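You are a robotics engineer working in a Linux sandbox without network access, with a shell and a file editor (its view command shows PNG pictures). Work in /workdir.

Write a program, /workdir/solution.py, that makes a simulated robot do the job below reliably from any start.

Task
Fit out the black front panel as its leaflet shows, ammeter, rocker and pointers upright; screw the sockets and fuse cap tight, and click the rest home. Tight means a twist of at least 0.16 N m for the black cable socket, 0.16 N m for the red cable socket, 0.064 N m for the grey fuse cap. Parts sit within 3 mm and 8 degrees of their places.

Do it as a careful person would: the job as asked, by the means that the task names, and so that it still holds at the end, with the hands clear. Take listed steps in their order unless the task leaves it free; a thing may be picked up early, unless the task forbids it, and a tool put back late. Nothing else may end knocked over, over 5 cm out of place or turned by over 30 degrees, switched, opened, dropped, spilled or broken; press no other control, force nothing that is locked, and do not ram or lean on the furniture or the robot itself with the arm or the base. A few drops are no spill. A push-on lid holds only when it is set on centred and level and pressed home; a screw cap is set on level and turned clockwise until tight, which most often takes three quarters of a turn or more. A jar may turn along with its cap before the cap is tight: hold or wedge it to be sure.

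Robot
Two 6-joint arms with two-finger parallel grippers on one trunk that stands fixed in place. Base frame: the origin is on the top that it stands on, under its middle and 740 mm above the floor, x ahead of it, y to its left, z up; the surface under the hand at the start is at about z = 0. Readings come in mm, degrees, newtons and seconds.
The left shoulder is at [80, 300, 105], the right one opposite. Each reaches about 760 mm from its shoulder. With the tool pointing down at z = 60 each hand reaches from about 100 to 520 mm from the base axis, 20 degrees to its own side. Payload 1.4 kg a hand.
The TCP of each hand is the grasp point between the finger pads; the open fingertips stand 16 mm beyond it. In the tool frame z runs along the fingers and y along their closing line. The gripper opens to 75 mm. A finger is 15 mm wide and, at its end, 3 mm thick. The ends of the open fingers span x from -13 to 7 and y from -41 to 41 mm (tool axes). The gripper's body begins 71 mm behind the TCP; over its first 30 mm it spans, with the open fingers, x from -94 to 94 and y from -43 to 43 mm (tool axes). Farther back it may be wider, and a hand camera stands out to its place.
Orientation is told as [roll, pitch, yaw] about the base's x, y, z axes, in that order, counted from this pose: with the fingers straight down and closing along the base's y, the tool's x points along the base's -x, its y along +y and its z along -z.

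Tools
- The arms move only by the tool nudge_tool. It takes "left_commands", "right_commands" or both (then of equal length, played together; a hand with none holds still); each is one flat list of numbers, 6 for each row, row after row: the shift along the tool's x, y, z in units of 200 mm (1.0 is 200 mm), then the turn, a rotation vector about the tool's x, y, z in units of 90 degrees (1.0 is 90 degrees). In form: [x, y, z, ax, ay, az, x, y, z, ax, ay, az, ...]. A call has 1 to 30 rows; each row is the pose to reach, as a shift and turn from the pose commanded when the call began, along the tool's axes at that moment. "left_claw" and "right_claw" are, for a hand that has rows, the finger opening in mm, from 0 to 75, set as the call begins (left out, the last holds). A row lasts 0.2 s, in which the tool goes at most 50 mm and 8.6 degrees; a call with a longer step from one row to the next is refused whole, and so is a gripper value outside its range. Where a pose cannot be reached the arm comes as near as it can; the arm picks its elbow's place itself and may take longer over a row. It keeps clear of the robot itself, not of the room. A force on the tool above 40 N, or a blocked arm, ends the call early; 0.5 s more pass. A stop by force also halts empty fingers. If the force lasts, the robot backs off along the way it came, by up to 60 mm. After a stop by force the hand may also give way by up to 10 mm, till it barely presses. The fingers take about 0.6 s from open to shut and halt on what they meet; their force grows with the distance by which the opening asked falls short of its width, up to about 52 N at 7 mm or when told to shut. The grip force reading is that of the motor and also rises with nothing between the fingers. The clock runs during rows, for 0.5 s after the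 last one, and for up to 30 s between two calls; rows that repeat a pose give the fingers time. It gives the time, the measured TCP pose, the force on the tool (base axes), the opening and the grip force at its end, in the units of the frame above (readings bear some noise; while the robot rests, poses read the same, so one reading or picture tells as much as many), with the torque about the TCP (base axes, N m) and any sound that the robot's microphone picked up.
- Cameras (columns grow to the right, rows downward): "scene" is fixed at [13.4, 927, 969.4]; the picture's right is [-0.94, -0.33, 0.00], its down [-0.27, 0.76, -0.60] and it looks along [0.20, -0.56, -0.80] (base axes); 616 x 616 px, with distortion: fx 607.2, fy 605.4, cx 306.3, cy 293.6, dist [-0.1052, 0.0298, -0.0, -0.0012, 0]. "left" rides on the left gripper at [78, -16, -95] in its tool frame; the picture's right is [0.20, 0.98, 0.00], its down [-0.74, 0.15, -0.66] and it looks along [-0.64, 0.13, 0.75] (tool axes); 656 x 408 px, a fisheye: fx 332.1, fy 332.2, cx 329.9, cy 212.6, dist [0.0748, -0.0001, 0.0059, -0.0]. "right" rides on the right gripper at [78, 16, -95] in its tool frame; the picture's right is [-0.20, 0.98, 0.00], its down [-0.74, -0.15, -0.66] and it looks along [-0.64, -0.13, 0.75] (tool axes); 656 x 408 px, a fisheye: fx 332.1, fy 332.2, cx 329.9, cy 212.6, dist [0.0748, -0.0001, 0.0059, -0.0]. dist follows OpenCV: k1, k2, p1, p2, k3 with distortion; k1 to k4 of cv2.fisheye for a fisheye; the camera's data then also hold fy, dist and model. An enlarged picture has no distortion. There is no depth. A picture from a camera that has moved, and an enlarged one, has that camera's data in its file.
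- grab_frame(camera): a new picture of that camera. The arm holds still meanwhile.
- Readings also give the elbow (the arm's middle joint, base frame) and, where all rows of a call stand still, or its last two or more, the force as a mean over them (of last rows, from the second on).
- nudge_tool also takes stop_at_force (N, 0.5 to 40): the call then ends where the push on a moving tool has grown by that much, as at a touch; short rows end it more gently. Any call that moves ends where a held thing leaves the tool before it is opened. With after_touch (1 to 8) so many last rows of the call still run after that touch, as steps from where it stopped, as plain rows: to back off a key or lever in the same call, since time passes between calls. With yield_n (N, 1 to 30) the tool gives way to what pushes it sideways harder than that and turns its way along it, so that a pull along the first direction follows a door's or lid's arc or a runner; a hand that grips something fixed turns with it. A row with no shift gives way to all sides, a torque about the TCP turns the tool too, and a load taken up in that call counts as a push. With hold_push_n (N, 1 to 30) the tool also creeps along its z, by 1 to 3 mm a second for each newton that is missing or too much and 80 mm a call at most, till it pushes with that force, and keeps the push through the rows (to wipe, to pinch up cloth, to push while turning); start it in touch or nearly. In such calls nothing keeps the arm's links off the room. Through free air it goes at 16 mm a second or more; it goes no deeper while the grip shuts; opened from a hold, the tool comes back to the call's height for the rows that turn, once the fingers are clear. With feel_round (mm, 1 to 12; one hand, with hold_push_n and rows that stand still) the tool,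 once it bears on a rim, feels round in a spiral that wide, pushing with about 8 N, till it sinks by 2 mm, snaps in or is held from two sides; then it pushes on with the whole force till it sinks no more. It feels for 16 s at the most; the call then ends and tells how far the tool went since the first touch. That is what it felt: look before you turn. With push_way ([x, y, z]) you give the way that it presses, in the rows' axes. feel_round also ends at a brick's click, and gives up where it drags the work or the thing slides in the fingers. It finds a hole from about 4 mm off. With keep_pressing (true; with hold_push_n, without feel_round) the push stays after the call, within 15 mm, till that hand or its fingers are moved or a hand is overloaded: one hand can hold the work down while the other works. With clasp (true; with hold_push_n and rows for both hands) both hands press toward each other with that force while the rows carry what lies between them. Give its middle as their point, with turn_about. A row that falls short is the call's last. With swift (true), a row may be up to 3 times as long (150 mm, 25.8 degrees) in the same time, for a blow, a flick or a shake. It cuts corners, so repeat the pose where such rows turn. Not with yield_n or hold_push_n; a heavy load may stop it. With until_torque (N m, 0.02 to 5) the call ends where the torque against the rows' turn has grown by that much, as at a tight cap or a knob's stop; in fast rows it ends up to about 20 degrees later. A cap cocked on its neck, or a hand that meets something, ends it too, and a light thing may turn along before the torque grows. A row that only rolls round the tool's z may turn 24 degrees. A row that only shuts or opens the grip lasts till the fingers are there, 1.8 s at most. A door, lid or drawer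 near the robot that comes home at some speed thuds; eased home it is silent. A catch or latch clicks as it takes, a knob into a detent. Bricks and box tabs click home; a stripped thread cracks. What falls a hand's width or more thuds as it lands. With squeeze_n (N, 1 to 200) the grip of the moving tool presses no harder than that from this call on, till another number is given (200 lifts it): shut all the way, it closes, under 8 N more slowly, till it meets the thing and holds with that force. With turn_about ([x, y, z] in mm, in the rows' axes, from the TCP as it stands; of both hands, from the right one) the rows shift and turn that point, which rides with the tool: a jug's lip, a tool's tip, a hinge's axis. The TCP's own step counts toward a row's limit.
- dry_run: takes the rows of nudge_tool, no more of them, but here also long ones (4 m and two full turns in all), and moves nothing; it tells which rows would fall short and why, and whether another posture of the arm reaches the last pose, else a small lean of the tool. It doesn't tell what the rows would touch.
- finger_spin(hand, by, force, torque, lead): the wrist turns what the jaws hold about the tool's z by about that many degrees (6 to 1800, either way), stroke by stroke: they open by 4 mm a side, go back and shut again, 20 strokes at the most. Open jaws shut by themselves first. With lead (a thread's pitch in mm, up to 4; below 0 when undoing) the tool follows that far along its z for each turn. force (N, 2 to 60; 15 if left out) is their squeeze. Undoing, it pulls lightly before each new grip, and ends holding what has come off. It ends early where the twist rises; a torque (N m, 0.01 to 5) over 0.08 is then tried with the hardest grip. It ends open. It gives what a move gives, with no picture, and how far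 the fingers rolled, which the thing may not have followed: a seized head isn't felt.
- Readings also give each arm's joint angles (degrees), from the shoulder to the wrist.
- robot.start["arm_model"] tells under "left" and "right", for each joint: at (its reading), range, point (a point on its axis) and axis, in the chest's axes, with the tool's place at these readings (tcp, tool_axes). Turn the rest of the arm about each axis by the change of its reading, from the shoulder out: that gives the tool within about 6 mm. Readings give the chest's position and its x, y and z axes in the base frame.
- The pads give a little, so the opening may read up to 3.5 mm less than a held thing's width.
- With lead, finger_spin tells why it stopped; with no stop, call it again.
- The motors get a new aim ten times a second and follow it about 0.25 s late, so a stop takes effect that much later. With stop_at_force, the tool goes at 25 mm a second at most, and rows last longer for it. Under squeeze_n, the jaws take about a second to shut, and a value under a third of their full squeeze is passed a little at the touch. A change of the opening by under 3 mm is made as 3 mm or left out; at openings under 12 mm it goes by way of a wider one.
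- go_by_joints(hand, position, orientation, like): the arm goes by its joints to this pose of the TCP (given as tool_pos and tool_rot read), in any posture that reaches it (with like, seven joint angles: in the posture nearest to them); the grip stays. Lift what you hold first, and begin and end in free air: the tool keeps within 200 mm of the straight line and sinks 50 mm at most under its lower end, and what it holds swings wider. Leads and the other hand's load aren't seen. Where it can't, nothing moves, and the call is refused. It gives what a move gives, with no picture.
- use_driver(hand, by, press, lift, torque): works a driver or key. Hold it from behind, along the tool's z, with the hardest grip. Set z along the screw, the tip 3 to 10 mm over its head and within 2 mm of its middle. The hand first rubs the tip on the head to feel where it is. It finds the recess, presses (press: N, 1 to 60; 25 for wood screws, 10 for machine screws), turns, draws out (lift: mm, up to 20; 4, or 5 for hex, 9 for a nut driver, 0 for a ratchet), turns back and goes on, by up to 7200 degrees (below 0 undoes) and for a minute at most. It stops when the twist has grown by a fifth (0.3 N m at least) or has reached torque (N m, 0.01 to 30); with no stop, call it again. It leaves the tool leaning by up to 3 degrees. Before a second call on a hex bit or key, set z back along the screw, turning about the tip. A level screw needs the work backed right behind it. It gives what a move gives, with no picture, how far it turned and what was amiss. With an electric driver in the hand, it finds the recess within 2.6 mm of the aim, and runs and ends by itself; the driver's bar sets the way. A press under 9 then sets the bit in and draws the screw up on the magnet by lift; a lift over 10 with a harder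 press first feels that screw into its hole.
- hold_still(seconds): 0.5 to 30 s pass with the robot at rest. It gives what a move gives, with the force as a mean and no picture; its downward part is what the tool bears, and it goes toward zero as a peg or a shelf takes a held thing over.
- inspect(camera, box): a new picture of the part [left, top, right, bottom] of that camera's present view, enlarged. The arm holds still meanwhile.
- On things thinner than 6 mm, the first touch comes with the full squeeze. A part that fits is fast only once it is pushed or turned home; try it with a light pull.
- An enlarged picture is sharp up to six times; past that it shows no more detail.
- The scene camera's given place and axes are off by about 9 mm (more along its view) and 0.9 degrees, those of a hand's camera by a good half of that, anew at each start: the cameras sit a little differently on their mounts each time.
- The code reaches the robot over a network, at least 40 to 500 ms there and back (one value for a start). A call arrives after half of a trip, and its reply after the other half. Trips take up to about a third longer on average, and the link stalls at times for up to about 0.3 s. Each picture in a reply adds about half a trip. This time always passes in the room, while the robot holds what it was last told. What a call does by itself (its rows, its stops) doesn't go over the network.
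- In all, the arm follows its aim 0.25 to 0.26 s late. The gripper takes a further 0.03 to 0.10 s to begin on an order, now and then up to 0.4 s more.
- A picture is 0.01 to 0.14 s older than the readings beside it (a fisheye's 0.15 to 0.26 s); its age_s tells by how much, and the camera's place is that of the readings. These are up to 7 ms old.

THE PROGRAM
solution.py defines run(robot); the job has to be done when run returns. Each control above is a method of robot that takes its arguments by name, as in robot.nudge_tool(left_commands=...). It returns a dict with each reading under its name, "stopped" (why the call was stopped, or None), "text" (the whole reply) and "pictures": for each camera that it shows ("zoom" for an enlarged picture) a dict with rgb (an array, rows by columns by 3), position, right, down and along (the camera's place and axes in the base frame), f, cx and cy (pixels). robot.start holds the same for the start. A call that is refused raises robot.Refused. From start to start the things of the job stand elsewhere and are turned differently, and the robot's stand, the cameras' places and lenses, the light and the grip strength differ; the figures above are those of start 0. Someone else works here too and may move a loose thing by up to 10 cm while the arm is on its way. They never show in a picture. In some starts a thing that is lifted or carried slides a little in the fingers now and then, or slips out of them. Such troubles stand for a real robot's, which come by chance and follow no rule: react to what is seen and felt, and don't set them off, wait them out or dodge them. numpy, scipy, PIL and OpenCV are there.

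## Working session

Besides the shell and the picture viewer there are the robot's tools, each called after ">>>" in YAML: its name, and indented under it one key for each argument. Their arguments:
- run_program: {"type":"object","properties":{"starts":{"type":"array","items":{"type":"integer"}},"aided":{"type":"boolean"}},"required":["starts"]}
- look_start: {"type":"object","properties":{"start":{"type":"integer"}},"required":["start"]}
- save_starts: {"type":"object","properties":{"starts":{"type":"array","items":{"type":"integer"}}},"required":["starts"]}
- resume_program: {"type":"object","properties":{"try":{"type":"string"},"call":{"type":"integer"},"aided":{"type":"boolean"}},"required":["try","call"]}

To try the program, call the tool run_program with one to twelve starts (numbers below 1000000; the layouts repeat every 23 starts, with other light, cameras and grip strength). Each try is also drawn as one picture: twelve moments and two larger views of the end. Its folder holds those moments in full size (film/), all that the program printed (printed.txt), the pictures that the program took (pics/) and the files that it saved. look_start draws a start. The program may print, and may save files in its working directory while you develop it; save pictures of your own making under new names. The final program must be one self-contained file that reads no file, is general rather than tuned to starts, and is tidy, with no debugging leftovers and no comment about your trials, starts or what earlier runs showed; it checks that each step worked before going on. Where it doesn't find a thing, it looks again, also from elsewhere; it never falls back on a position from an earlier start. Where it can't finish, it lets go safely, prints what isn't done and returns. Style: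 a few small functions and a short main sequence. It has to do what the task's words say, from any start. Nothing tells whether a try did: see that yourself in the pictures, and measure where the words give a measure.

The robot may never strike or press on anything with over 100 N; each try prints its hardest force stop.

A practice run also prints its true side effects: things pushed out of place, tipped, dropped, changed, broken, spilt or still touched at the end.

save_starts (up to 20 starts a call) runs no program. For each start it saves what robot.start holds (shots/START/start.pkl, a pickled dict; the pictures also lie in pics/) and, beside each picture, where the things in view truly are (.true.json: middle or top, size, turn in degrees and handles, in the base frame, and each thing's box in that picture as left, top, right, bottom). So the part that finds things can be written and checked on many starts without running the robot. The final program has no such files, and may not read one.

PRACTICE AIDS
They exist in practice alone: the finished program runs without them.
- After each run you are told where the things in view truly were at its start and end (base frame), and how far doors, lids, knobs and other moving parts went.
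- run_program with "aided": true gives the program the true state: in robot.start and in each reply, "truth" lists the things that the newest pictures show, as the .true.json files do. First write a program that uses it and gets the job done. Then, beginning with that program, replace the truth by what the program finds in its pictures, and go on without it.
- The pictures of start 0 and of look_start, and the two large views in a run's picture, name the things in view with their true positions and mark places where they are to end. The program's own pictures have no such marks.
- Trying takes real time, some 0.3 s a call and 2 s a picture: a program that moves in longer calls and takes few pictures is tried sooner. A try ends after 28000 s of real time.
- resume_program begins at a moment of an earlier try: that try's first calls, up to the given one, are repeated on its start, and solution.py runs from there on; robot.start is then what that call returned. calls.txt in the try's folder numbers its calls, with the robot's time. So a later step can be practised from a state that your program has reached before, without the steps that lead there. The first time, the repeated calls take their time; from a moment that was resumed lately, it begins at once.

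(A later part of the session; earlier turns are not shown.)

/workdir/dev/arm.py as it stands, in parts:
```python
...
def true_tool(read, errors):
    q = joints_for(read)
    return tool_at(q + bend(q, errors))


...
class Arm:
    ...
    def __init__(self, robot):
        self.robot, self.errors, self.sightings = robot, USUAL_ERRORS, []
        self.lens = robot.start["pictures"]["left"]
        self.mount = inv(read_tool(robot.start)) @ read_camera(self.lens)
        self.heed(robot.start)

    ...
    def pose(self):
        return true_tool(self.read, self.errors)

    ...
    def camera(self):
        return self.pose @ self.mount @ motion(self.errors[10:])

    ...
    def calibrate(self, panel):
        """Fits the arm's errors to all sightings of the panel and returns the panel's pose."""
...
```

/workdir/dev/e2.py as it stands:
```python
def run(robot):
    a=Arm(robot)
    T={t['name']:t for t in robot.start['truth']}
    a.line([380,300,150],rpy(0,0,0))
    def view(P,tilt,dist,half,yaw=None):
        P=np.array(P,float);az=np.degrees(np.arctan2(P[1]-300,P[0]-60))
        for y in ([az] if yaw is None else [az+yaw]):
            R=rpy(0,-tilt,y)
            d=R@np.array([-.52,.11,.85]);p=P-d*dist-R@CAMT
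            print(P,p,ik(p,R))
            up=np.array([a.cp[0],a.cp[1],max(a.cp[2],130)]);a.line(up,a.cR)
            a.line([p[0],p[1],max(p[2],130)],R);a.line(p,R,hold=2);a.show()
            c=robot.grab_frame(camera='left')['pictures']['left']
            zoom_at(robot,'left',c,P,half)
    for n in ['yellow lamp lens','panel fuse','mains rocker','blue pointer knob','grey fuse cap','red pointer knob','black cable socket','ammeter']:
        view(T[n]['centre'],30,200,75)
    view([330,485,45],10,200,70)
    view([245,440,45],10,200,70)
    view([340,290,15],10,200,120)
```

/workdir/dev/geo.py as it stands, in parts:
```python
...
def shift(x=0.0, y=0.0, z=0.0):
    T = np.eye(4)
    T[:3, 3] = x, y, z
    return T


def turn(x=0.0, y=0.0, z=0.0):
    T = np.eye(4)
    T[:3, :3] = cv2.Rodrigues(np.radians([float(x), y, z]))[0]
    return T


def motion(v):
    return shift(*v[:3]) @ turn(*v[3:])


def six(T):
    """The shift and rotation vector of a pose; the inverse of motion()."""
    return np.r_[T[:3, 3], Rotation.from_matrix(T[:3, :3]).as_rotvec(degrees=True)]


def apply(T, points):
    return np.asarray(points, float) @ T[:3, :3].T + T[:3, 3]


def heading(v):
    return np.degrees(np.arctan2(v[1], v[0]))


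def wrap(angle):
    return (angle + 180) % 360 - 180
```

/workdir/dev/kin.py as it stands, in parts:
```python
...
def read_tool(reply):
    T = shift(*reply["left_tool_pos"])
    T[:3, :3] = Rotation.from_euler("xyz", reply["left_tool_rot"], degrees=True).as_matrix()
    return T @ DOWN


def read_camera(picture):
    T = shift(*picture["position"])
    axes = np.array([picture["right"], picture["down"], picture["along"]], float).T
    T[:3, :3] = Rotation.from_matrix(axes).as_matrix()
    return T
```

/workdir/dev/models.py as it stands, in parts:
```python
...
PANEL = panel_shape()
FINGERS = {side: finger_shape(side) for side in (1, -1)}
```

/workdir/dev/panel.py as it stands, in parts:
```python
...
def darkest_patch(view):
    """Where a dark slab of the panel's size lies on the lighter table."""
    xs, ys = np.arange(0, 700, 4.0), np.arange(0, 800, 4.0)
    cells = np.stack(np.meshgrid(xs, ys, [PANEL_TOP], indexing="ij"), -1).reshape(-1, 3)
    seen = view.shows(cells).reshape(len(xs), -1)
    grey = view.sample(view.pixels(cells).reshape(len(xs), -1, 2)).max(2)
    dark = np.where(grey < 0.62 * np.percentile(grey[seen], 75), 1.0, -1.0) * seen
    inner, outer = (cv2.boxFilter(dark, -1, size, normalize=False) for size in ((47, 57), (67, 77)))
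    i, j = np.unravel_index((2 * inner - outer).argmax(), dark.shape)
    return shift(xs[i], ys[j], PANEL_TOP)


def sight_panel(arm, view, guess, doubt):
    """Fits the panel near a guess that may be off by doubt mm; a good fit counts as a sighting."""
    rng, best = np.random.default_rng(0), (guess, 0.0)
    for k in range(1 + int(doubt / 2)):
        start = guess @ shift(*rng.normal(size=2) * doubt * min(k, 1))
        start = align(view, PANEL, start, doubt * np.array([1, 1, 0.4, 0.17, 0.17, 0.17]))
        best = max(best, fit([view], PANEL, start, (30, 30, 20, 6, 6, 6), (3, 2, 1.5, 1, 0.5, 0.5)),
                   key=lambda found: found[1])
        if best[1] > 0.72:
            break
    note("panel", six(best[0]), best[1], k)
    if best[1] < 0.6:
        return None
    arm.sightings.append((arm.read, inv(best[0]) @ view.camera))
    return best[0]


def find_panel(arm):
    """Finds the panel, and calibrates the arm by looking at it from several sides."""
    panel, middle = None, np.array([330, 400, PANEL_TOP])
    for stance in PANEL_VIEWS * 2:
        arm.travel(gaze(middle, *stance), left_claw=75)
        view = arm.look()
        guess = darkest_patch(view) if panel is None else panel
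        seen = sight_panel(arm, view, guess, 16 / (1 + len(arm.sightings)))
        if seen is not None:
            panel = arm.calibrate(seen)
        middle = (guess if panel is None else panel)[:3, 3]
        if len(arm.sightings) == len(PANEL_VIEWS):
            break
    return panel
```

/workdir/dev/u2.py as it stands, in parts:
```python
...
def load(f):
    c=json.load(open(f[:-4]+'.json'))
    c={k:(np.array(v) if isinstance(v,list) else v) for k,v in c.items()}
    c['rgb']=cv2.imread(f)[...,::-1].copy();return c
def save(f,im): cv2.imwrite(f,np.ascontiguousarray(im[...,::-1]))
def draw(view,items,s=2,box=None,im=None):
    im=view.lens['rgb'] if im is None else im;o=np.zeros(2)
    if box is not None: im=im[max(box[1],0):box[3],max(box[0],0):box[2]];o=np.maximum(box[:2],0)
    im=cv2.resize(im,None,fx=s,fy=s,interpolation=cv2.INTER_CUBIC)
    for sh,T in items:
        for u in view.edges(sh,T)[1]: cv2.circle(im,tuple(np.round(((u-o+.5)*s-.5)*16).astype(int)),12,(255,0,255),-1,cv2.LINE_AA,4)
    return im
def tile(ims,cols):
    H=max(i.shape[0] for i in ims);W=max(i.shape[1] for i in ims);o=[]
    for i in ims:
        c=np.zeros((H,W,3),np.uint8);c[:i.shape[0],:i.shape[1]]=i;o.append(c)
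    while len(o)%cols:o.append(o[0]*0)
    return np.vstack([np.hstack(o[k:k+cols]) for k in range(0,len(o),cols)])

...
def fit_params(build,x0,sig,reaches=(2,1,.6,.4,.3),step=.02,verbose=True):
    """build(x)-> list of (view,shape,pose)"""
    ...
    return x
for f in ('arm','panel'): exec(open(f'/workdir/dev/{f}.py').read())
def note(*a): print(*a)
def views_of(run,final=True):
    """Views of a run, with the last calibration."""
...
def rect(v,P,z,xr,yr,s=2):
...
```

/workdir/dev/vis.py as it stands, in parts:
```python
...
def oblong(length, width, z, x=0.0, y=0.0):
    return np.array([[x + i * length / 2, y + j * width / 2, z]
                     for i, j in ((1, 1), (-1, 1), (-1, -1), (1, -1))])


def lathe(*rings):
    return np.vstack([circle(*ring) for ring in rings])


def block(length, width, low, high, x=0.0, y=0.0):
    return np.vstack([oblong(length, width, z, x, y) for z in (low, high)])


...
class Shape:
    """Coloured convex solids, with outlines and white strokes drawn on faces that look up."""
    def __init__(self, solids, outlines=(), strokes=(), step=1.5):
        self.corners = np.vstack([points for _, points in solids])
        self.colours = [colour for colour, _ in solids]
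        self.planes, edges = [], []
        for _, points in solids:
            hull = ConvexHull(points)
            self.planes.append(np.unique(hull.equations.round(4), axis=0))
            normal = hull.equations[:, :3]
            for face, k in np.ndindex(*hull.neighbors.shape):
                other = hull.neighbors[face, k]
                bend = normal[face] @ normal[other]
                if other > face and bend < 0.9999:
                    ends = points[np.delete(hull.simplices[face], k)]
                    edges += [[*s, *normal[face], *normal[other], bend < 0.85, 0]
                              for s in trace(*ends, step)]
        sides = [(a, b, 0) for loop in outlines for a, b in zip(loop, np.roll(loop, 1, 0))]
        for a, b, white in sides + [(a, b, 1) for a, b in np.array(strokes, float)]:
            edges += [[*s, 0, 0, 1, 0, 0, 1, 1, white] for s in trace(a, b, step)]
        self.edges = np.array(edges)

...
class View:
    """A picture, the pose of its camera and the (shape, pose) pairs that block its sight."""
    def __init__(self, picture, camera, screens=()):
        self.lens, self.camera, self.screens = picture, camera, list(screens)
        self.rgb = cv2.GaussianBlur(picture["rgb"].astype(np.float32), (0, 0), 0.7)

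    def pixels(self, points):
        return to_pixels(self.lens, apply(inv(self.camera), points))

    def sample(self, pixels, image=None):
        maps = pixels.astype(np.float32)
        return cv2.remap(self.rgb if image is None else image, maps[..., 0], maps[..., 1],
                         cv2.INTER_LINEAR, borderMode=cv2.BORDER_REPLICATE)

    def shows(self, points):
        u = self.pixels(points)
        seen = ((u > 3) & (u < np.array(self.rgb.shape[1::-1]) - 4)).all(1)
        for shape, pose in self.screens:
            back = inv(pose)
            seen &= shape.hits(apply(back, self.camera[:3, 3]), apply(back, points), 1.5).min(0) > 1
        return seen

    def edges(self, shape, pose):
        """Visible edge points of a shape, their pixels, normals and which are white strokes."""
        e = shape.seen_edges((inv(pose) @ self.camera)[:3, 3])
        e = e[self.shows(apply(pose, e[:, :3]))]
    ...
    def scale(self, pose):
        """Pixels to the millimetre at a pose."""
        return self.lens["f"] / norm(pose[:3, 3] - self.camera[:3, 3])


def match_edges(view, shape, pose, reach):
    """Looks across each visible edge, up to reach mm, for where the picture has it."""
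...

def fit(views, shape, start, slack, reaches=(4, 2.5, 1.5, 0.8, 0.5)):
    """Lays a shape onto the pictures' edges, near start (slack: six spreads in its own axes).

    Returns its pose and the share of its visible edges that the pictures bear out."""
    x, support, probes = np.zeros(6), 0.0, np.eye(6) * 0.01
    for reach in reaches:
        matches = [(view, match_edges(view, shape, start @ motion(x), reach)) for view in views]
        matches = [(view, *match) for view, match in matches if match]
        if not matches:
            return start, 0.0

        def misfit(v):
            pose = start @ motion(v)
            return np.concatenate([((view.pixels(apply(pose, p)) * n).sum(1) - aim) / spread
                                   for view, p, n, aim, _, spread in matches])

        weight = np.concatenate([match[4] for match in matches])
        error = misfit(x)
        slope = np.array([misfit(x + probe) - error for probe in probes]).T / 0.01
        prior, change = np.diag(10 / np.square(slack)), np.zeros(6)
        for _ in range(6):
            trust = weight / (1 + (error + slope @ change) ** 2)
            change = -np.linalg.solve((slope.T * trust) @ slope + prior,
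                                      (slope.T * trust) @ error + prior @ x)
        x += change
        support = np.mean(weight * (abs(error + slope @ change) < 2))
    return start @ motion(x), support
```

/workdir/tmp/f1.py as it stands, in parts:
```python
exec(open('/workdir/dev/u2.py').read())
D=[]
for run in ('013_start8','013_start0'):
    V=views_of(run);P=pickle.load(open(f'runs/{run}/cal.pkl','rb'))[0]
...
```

View /workdir/tmp/a.png

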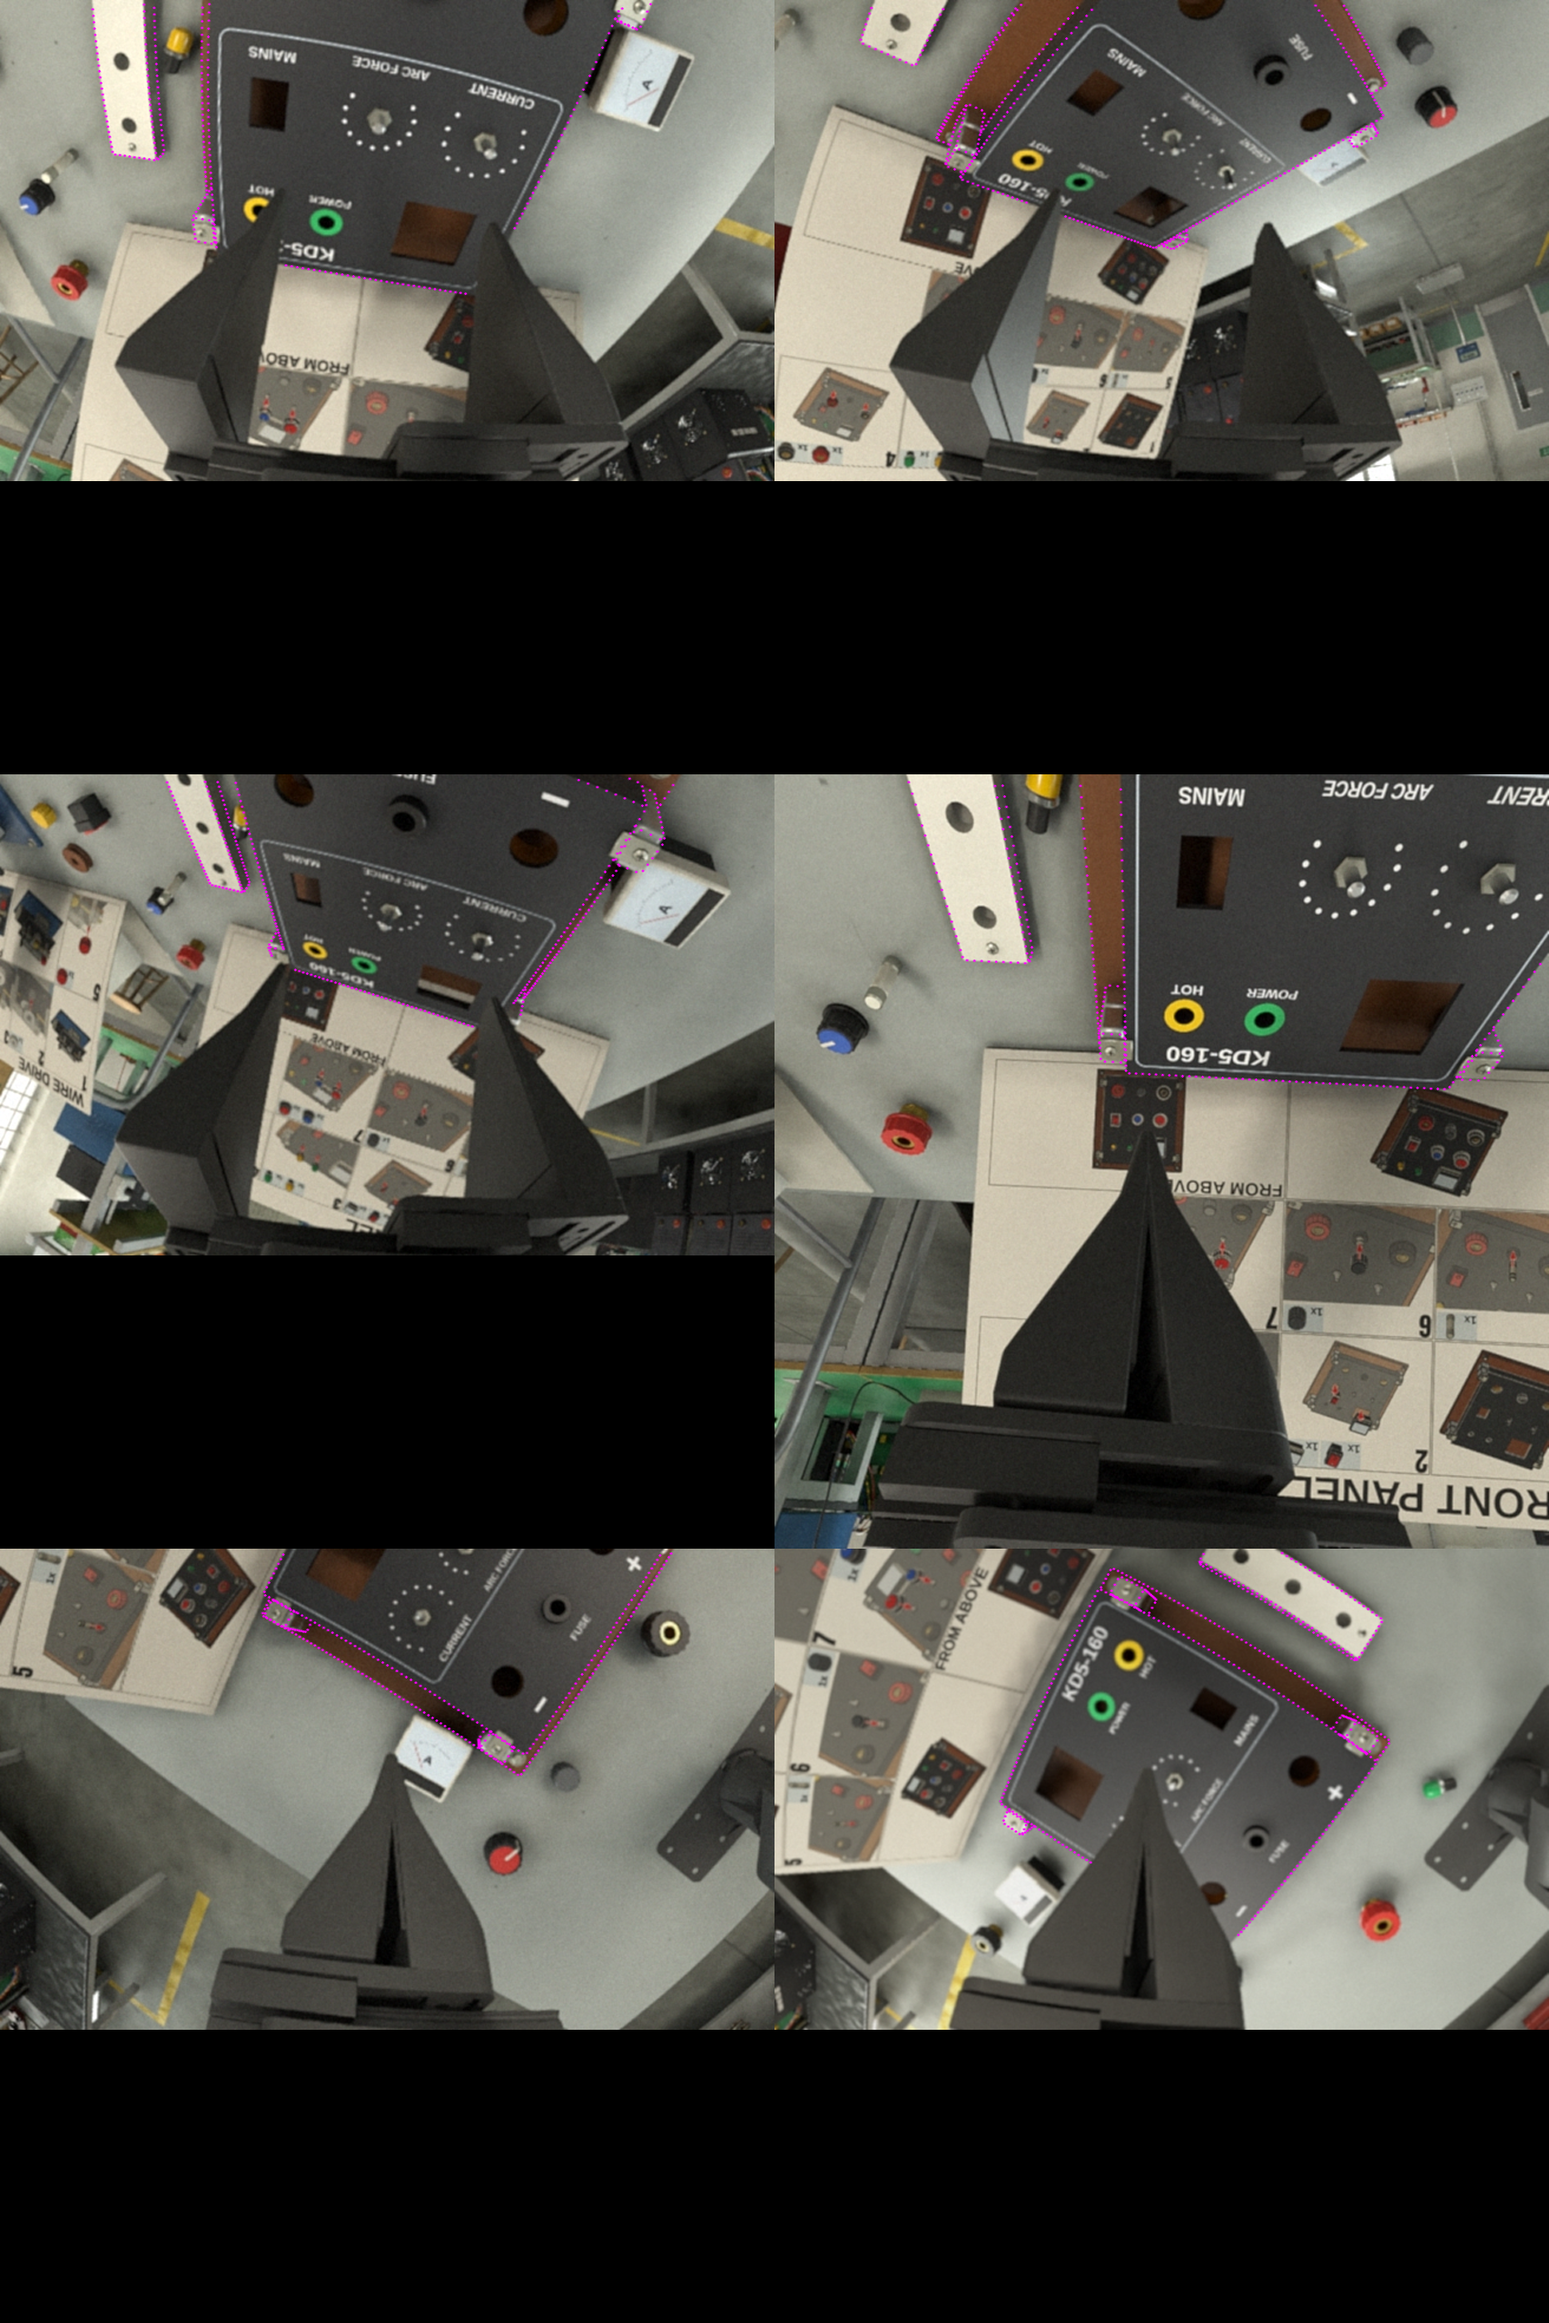

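```bash
cd /workdir; cat > tmp/f2.py <<'E'
exec(open('/workdir/dev/u2.py').read())
P,E,_=pickle.load(open('runs/013_start0/cal.pkl','rb'))
st=pickle.load(open('shots/0/start.pkl','rb'));M0=inv(read_tool(st))@read_camera(st['pictures']['left'])
def V6(n):
    c=load(f'runs/006_start0/pics/{n:03d}_zoom.png');pose=true_tool(read_camera(c)@inv(M0),E)
    return View(c,pose@M0@motion(E[10:]),[(FINGERS[s],pose@shift(y=s*37.5)) for s in FINGERS])
V13=views_of('013_start0')
L=pickle.load(open('tmp/layouts.pkl','rb'))[0]
def TP(n,dz=2): t=L[n];return shift(*t['centre'][:2],dz)@turn(z=t['yaw']+90)
def lens(x):
    d,c,z1,z2,D,z3,Dt=x
    return Shape([('dark',lathe((d-2*c,0),(d,c*1.5),(d,z1))),('any',lathe((16,z1),(16,z2))),('yellow',lathe((D,z2),(D,z3),((D+Dt)/2+.8,(z3+30)/2+.5),(Dt,30)))],step=.7)
def fuse(x):
    c,z1,d=x
    return Shape([('any',lathe((10-2*c,0),(10,c),(10,z1))),('light',lathe((d,z1),(d,38-z1))),('any',lathe((10,38-z1),(10,38-c),(10-2*c,38)))],step=.7)
def knob(D):
    def f(x):
        z1,d,z2,dt,r0,r1=x
        return Shape([('dark',lathe((D,0),(D,z1))),('dark',lathe((d,z1),(d,z2))),('red',lathe((dt,z2),(dt,20.5)))],strokes=[((r0,0,21),(r1,0,21))],step=.7)
    return f
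def cap(x):
    return Shape([('dark',lathe((21.5,0),(21.5,x[0])))],step=.7)
def socket(x):
    dt,z1,z2,d,z3,dr=x
    return Shape([('brass',lathe((dt,0),(dt,z1))),('dark',lathe((36,z1),(36,z2))),('dark',lathe((d,z2),(d,z3))),('brass',lathe((dr,z3),(dr,33)))],step=.7)
def meter(x):
    b,z1,z2,w,x0,x1=x
    return Shape([('dark',block(b,b,0,z1)),('light',block(52,52,z1,z2))],[oblong(x1-x0,w,35,(x0+x1)/2)],step=.7)
def rocker(x):
    a,b,z1,z2,l,w,h0,h1=x
    return Shape([('dark',block(a,b,0,z1)),('dark',block(32,24,z1,z2)),('red',np.vstack([oblong(l,w,z2),oblong(0.01,w,h0,-l/2),oblong(0.01,w,h1,l/2)]))],step=.7)
lie=lambda n,dy: shift(*L[n]['centre'])@shift(z=2)@turn(z=L[n]['yaw']+dy)@turn(y=95)@shift(z=-15)
jobs=[('lens',lens,[10,1,13,16,14,26,9],[V6(7),V13[9],V13[11]],lie('yellow lamp lens',0)),
('fuse',fuse,[.8,9,9.4],[V6(12)],TP('panel fuse')),
('redknob',knob(36),[3,30,20,24,1,15],[V6(36),V13[13]],TP('red pointer knob')),
('blueknob',knob(28),[3,23.5,20,19,1,12],[V6(24),V13[11],V6(18)],TP('blue pointer knob')),
('cap',cap,[20],[V6(30),V13[13]],TP('grey fuse cap')),
('socket',socket,[22,14,17,33,32,16],[V6(42)],TP('black cable socket')),
('meter',meter,[44,23,35,47,-23,-12],[V6(47),V13[13]],TP('ammeter')),
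('rocker',rocker,[27,19,20,28,25,17,31,33],[V6(18),V13[11]],TP('mains rocker'))]
ims=[]
for name,f,x0,vs,T in jobs:
    sh=f(x0);Ts=[]
    for v in vs:
        c=[T]
        if name=='lens': c=[lie('yellow lamp lens',d) for d in (0,90,180,270)]
        Ts.append(max((fit([v],sh,t@shift(*d),(5,5,3,1,1,5),(5,4,3,2,1)) for t in c for d in ((0,0,0),(3,0,0),(-3,0,0),(0,3,0),(0,-3,0))),key=lambda r:r[1])[0])
    n=len(x0)
    build=lambda x:[(v,sh,t@motion(x[n+6*k:n+6*k+6])) for sh in [f(x[:n])] for k,(v,t) in enumerate(zip(vs,Ts))]
    x=fit_params(build,np.r_[x0,np.zeros(6*len(vs))],np.r_[[2]*n,[5,5,5,.4,.4,3]*len(vs)],(2,1.5,1,.6,.4,.3,.3),verbose=False)
    print(name,x[:n],'truth',L[[k for k in L if name[-4:] in k.replace(' pointer ','') or name[:4] in k][0]]['centre'] if 0 else T[:3,3],[six(t)[:3] for _,_,t in build(x)], heading(build(x)[0][2][:,2 if name=='lens' else 0]).round())
    v,sh,t=build(x)[0];u=v.pixels(apply(t,sh.corners));c=u.mean(0).astype(int);h=int(np.ptp(u,axis=0).max()*.6)
    ims.append(cv2.resize(draw(v,[(sh,t)],400/(2*h),[c[0]-h,c[1]-h,c[0]+h,c[1]+h]),(400,400)))
save('tmp/a.png',tile(ims,4))
E
time python3 tmp/f2.py
```

```text
lens [ 9.85  0.73 13.25 15.46 14.46 25.63  8.03] truth [442.55 122.39  11.31] [array([449.29, 126.38,   7.26]), array([458.85, 144.95,  16.99]), array([443.15, 126.74,   8.6 ])] 40.0
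fuse [0.99 8.58 9.53] truth [250. 160.   2.] [array([248.89, 164.76,   2.24])] -167.0
redknob [ 2.86 28.67 19.82 24.18  1.   15.  ] truth [278. 700.   2.] [array([276.41, 707.79,  -2.08]), array([273.73, 705.92,   3.9 ])] -38.0
blueknob [ 2.04 23.49 19.22 19.14  1.   12.  ] truth [426. 283.   2.] [array([423.  , 289.53,   3.61]), array([426.88, 289.45,  -0.28]), array([423.78, 288.43,   2.77])] 55.0
cap [20.37] truth [166. 605.   2.] [array([159.13, 608.89,   5.38]), array([160.47, 611.4 ,   2.48])] -43.0
socket [22.89 12.96 16.48 32.56 30.34 18.  ] truth [409. 738.   2.] [array([404.47, 738.09,   3.8 ])] 12.0
meter [ 44.99  21.6   34.74  49.24 -23.42 -12.87] truth [388. 633.   2.] [array([386.26, 643.66,   1.43]), array([393.57, 648.76,  -5.29])] -12.0
rocker [26.77 19.03 19.04 28.13 25.59 17.15 31.88 32.72] truth [363. 223.   2.] [array([364.23, 227.38,   0.27]), array([362.98, 228.39,   2.29])] -2.0
real	0m23.020s
user	0m23.074s
sys	0m0.140s
```

View /workdir/tmp/a.png

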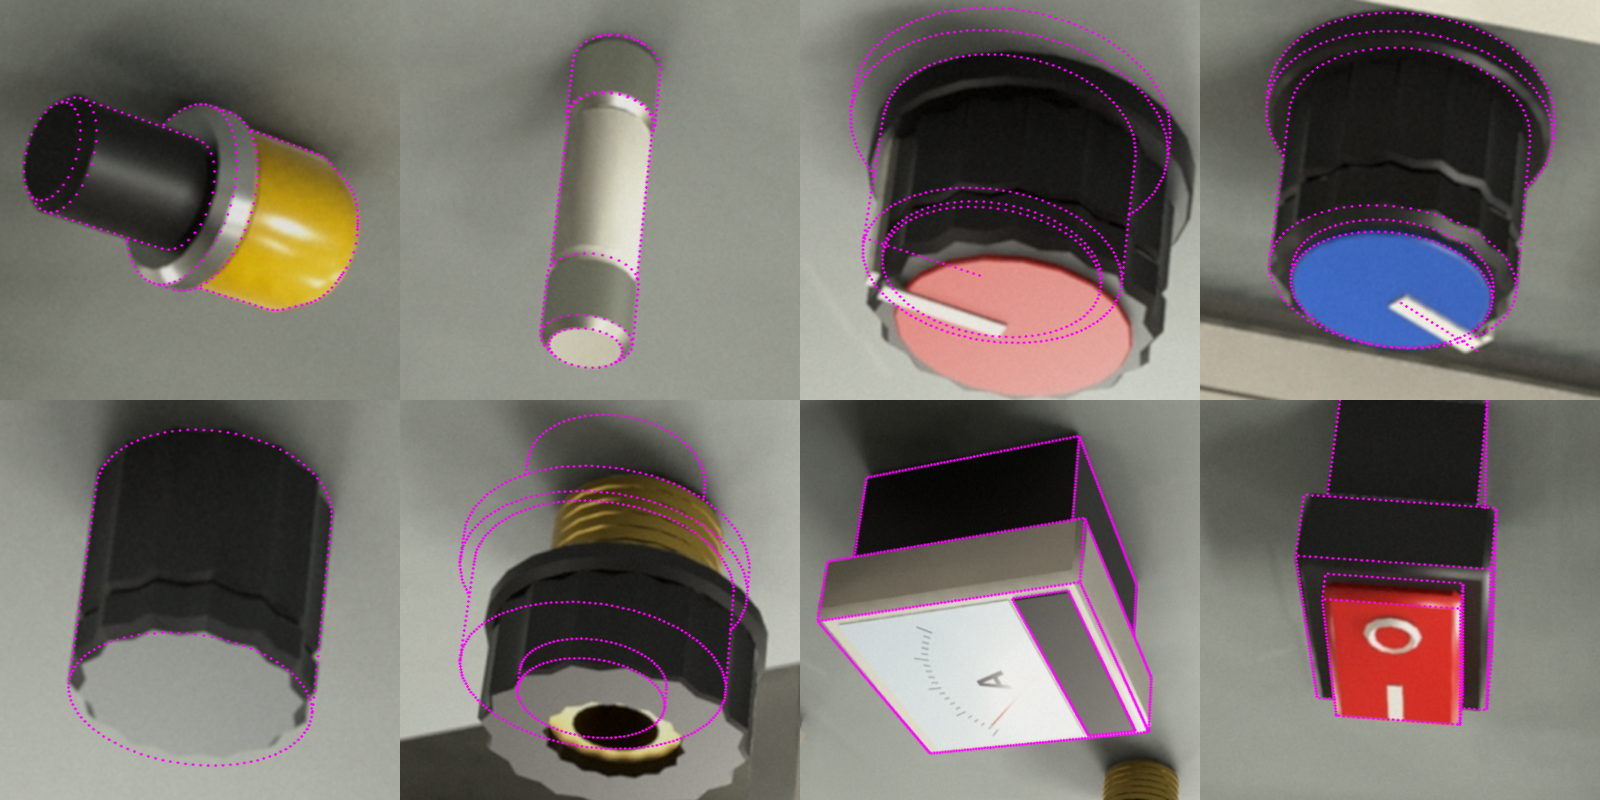

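```bash
cd /workdir; python3 - <<'E'
s=open('dev/vis.py').read()
# shape keeps its solids
s=s.replace('''        self.corners = np.vstack([points for _, points in solids])
        self.colours = [colour for colour, _ in solids]
''','''        self.solids, self.corners = solids, np.vstack([points for _, points in solids])
        self.middle = (self.corners.min(0) + self.corners.max(0)) / 2
        self.radius = norm(self.corners - self.middle, axis=1).max()
''')
a=s.index('def fit(')
s=s[:a]+'''def fit(view, shape, start, slack, axes=np.eye(4), reaches=(2, 1.3, 0.8, 0.5, 0.4)):
    """Lays a shape onto a picture's edges, near start (slack: six spreads along and about axes).

    Returns its pose and the share of its visible edges that the picture bears out."""
    pivot = shift(*apply(start, shape.middle) - axes[:3, 3]) @ axes
    x, support, local = np.zeros(6), 0.0, inv(pivot) @ start
    for reach in reaches:
        matches = match_edges(view, shape, pivot @ motion(x) @ local, reach)
        if matches is None:
            return start, 0.0
        points, across, aim, weight, spread = matches
        errors = np.array([(view.pixels(apply(pivot @ motion(x + probe) @ local, points))
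                            * across).sum(1) - aim for probe in np.eye(7, 6, -1) * 0.01]) / spread
        error, slope = errors[0], (errors[1:] - errors[0]).T / 0.01
        prior, change = np.diag(10 / np.square(slack)), np.zeros(6)
        for _ in range(6):
            trust = weight / (1 + (error + slope @ change) ** 2)
            change = -np.linalg.solve((slope.T * trust) @ slope + prior,
                                      (slope.T * trust) @ error + prior @ x)
        x += change
        support = np.mean(weight * (abs(error + slope @ change) < 2))
    return pivot @ motion(x) @ local, support
'''
open('dev/vis.py','w').write(s)
s=open('dev/panel.py').read()
s=s.replace('''        best = max(best, fit([view], PANEL, start, (30, 30, 20, 6, 6, 6), (3, 2, 1.5, 1, 0.5, 0.5)),
                   key=lambda found: found[1])
''','''        found = fit(view, PANEL, start, (30, 30, 20, 6, 6, 6), reaches=(3, 2, 1.5, 1, 0.5, 0.5))
        best = max(best, found, key=lambda pair: pair[1])
''')
s=s.replace('''    i, j = np.unravel_index((2 * inner - outer).argmax(), dark.shape)
''','''    score = (2 * inner - outer) * np.outer(abs(xs - 330) < 130, abs(ys - 400) < 200)
    i, j = np.unravel_index(score.argmax(), dark.shape)
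''').replace('''            panel = arm.calibrate(seen)
        middle = (guess if panel is None else panel)[:3, 3]
''','''            panel = arm.calibrate(seen)
            middle = panel[:3, 3]
''')
open('dev/panel.py','w').write(s)
E
cat > dev/parts.py <<'E'
# ---------------------------------------------------------------- the parts

# A part's own frame: the origin under its middle, z up and x to the panel's top when fitted.


def lens_shape(colour):
    return Shape([("dark", lathe((8.4, 0), (10, 1), (10, 13))), (None, lathe((16, 13), (16, 15.5))),
                  (colour, lathe((14.4, 15.5), (14.4, 25.6), (12, 28.4), (8, 30)))], step=0.8)


def knob_shape(colour, size):
    return Shape([("dark", lathe((size, 0), (size, 2.2))),
                  ("dark", lathe((0.84 * size, 2.2), (0.84 * size, 19.3))),
                  (colour, lathe((0.68 * size, 19.3), (0.68 * size, 20.4)))], step=1)


def socket_shape(colour):
    return Shape([("yellow", lathe((21.5, 0), (21.5, 14))), (colour, lathe((36, 14), (36, 17))),
                  (colour, lathe((33, 17), (33, 31))), ("yellow", lathe((16, 31), (16, 33)))], step=1)


METER = Shape([("dark", block(45, 45, 0, 22)), ("pale", block(52, 52, 22, 34.7))])
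ROCKER = Shape([("dark", block(27, 19, 0, 19)), ("dark", block(32, 24, 19, 28)),
                ("red", block(25.6, 17.2, 28, 32.5))], step=1)
FUSE = Shape([(None, lathe((8, 0), (10, 1), (10, 9))), ("pale", lathe((9.5, 9), (9.5, 29))),
              (None, lathe((10, 29), (10, 37), (8, 38)))], step=0.8)
CAP = Shape([("dark", lathe((21.5, 0), (21.5, 20.4)))], step=0.8)
E
cat > dev/match.py <<'E'
# ---------------------------------------------------------------- recognising parts

HUES = {"red": 2, "yellow": 46, "green": 138, "blue": 224}


def ramp(value, zero, one):
    return np.clip((value - zero) / (one - zero), 0, 1)


def colour_maps(rgb):
    """How well each pixel, given relative to the table's colour, suits each colour's name."""
    red, green, blue = np.moveaxis(rgb, -1, 0)
    hue, top = heading((2 * red - green - blue, 1.732 * (green - blue))), rgb.max(-1)
    vivid = ramp((top - rgb.min(-1)) / (top + 0.15), 0.14, 0.3)
    maps = {name: vivid * ramp(abs(wrap(hue - own)), 32, 16) for name, own in HUES.items()}
    maps["dark"] = (1 - vivid) * ramp(top, 0.72, 0.5)
    maps["pale"] = 1 - vivid - maps["dark"]
    return maps


def edge_maps(image, faint):
    """Two maps that hold each edge's direction, and its strength up to one."""
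    dx, dy = (cv2.Sobel(image, -1, *order, scale=1 / 8) for order in ((1, 0), (0, 1)))
    power = (dx * dx + dy * dy).sum(2) + faint ** 2
    return (dx * dx - dy * dy).sum(2) / power, (2 * dx * dy).sum(2) / power


class Patch:
    """The piece of a view round a point, set square to the line of sight."""

    def __init__(self, view, point, radius):
        self.eye, sight = view.camera[:3, 3], point - view.camera[:3, 3]
        side = np.cross(view.camera[:3, 1], sight)
        self.axes = np.array([a / norm(a) for a in (side, np.cross(sight, side), sight)])
        self.fine = np.clip(0.8 * view.scale(shift(*point)), 0.8, 1.6)
        self.focal, self.half = self.fine * norm(sight), int(radius * self.fine)
        steps = np.arange(-2 * self.half, 2 * self.half + 1) / (2 * self.fine)
        pixels = view.pixels(point + np.dstack(np.meshgrid(steps, steps)) @ self.axes[:2])
        self.rgb = cv2.pyrDown(view.sample(pixels))
        self.clear = view.sample(pixels[::2, ::2], view.clear)
        lit = self.rgb[self.clear > 0.5] / view.table
        lit = np.clip(np.percentile(lit.min(1), 65), 0.6, 1.5) if len(lit) else 1
        self.rgb /= np.float32(view.table * lit)
        self.colours = colour_maps(self.rgb)
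        self.edges = edge_maps(np.sqrt(self.rgb + 0.05), 0.022)

    def pixels(self, points):
        local = (points - self.eye) @ self.axes.T
        return local[..., :2] / local[..., 2:] * self.focal + self.half

    def paint(self, shape, pose):
        """A small picture of a shape, as one mask for each colour, and that picture's corner."""
        u, level = self.pixels(apply(pose, shape.corners)), apply(inv(pose), self.eye)[2]
        corner = np.floor(u.min(0) - 4 * self.fine)
        size = np.ceil(u.max(0) + 4 * self.fine - corner).astype(int)
        names = list(dict.fromkeys(colour for colour, _ in shape.solids))
        label = np.zeros(size[::-1] * 3, np.uint8)
        for colour, points in sorted(shape.solids, key=lambda s: -abs(s[1][:, 2].mean() - level)):
            hull = np.int32(16 * (3 * (self.pixels(apply(pose, points)) - corner) + 1))
            cv2.fillConvexPoly(label, cv2.convexHull(hull), 1 + names.index(colour), shift=4)
        return {name: cv2.resize(np.float32(label == k), size, interpolation=cv2.INTER_AREA)
                for k, name in enumerate(["round", *names])}, corner

    def match(self, shape, pose, axes):
        """How well a shape suits the patch, and its best pose, slid along two given axes."""
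        masks, corner = self.paint(shape, pose)
        if max(masks["round"].shape) > len(self.rgb):
            return 0.0, pose

        def total(image, mask):
            return cv2.matchTemplate(np.float32(image * self.clear), mask, cv2.TM_CCORR)

        def mean(found, mask, unseen):
            spare = 0.1 * mask.sum() + 12 * self.fine
            return (found + unseen * spare) / (total(1, mask) + spare)

        drawn = edge_maps(cv2.GaussianBlur(np.dstack(list(masks.values())), (0, 0), 0.6), 0.25)
        outline = mean(sum(map(total, self.edges, drawn)), np.hypot(*drawn), 0)
        rim = cv2.dilate(1 - masks["round"], np.ones((int(7 * self.fine) | 1,) * 2))
        masks["round"] *= rim
        colours = [mean(total(self.colours["pale" if name == "round" else name], mask), mask, 0.6)
                   for name, mask in masks.items() if name]
        score = outline * (np.mean(colours, 0) + np.min(colours, 0)) / 2
        _, best, _, place = cv2.minMaxLoc(score)
        middle = apply(pose, shape.middle)
        slope = self.pixels(middle + axes) - self.pixels(middle)
        return best, shift(*np.linalg.solve(slope.T, place - corner) @ axes) @ pose
E
python3 - <<'E'
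s=open('/workdir/dev/vis.py').read()
s=s.replace('''        self.rgb = cv2.GaussianBlur(picture["rgb"].astype(np.float32), (0, 0), 0.7)
''','''        self.rgb = cv2.GaussianBlur(picture["rgb"].astype(np.float32), (0, 0), 0.7)
        self.clear = np.pad(np.ones(np.subtract(self.rgb.shape[:2], 2), np.float32), 1)
        for shape, pose in self.screens:
            self.cover(shape, pose)

    def cover(self, shape, pose):
        """Strikes what a shape hides out of the map of clear pixels."""
        for _, points in shape.solids:
            points = apply(pose, points)
            chords = np.linspace(points[:, None], points[None], 7).reshape(-1, 3)
            hull = cv2.convexHull(np.int32(np.clip(self.pixels(chords), -9999, 9999)))
            cv2.fillConvexPoly(self.clear, hull, 0)
            cv2.polylines(self.clear, [hull], True, 0, int(self.lens["f"] / 60))

    @property
    def table(self):
        """The colour of the table: that of most of the plain, lighter pixels."""
        rgb = self.rgb[::6, ::6][self.clear[::6, ::6] > 0]
        light = rgb.min(1)
        return np.median(rgb[light >= np.percentile(light, 40)], 0)
''')
open('/workdir/dev/vis.py','w').write(s)
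s=open('/workdir/dev/u2.py').read()
s=s.replace("('arm','panel')","('parts','match','arm','panel')")
open('/workdir/dev/u2.py','w').write(s)
s=open('/workdir/tmp/f2.py').read()
s=s.replace('''        Ts.append(max((fit([v],sh,t@shift(*d),(5,5,3,1,1,5),(5,4,3,2,1)) for t in c for d in ((0,0,0),(3,0,0),(-3,0,0),(0,3,0),(0,-3,0))),key=lambda r:r[1])[0])''',
'''        pa=Patch(v,apply(T,sh.middle),sh.radius+25);sc,t=max((pa.match(sh,t,np.eye(3)[:2]) for t in c),key=lambda r:r[0])
        t,q=fit(v,sh,t,(5,5,3,1,1,5));print('  ',name,round(sc,2),round(q,2));Ts.append(t)''').replace("'light'","'pale'").replace("'any'","None").replace("'brass'","'yellow'").replace("def knob(D):","def knob(D,col):").replace("('red',lathe((dt","(col,lathe((dt").replace("knob(36)","knob(36,'red')").replace("knob(28)","knob(28,'blue')")
open('/workdir/tmp/f2.py','w').write(s)
E
time python3 tmp/f2.py
```

```text
   lens 0.42 0.6
   lens 0.39 0.52
   lens 0.49 0.62
lens [ 9.8   0.69 13.15 15.35 14.39 25.38  7.18] truth [442.55 122.39  11.31] [array([448.7 , 126.57,   7.58]), array([448.82, 127.78,   5.32]), array([450.96, 126.5 ,   1.46])] 41.0
   fuse 0.44 0.48
fuse [1.02 7.93 9.61] truth [250. 160.   2.] [array([250.64, 163.75,   1.48])] -165.0
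   redknob 0.47 0.47
   redknob 0.56 0.54
redknob [ 3.86 29.63 20.39 24.4   1.   15.  ] truth [278. 700.   2.] [array([272.44, 705.41,   6.21]), array([272.16, 708.24,   4.92])] -34.0
   blueknob 0.53 0.43
   blueknob 0.56 0.61
   blueknob 0.44 0.41
blueknob [ 2.01 23.47 19.21 19.13  1.   12.  ] truth [426. 283.   2.] [array([423.01, 289.55,   3.65]), array([426.8 , 289.48,  -0.14]), array([423.81, 288.42,   2.78])] 55.0
   cap 0.45 0.47
   cap 0.37 0.73
cap [19.17] truth [166. 605.   2.] [array([159.19, 609.2 ,   5.39]), array([160.69, 610.66,   3.86])] -43.0
   socket 0.29 0.33
socket [22.53 15.74 18.76 33.69 32.75 17.41] truth [409. 738.   2.] [array([407.37, 750.28,   2.63])] 12.0
   meter 0.42 0.44
   meter 0.48 0.75
meter [ 44.94  21.61  34.74  49.24 -23.41 -12.87] truth [388. 633.   2.] [array([386.21, 643.59,   1.48]), array([388.11, 648.09,  -3.22])] -12.0
   rocker 0.53 0.52
   rocker 0.46 0.77
rocker [28.4  18.9  18.28 27.29 25.27 17.19 30.09 31.96] truth [363. 223.   2.] [array([363.88, 227.58,   1.35]), array([363.11, 228.41,   2.77])] -2.0
real	0m20.869s
user	0m20.761s
sys	0m0.212s
```

```bash
cd /workdir; python3 - <<'E'
exec(open('/workdir/dev/u2.py').read())
V=views_of('013_start8');V0=views_of('013_start0')
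ims=[rect(V[-1],np.eye(4),8,(-60,260),(180,420),1.3),rect(V[-2],np.eye(4),8,(-60,260),(180,420),1.3),rect(V[-3],np.eye(4),8,(-60,260),(-120,120),1.3),rect(V0[-3],np.eye(4),8,(-60,260),(-120,120),1.3),rect(V0[-2],np.eye(4),8,(-60,260),(180,420),1.3)]
save('tmp/a.png',tile(ims,5))
L=pickle.load(open('tmp/layouts.pkl','rb'))
for k in (0,1,3,5,9,10,11,15,20): print(k,L[k]['panel leaflet']['centre'],L[k]['panel leaflet']['yaw'],end=';')
E
```

```text
0 [568.0, 458.0, 133.0] -93.0;1 [525.0, 500.0, 133.0] -90.0;3 [618.0, 372.0, 133.0] -92.0;5 [620.0, 352.0, 133.0] -90.0;9 [579.0, 465.0, 133.0] -90.0;10 [619.0, 348.0, 133.0] -89.0;11 [629.0, 465.0, 133.0] -90.0;15 [558.0, 298.0, 133.0] -89.0;20 [609.0, 374.0, 133.0] -91.0;
```

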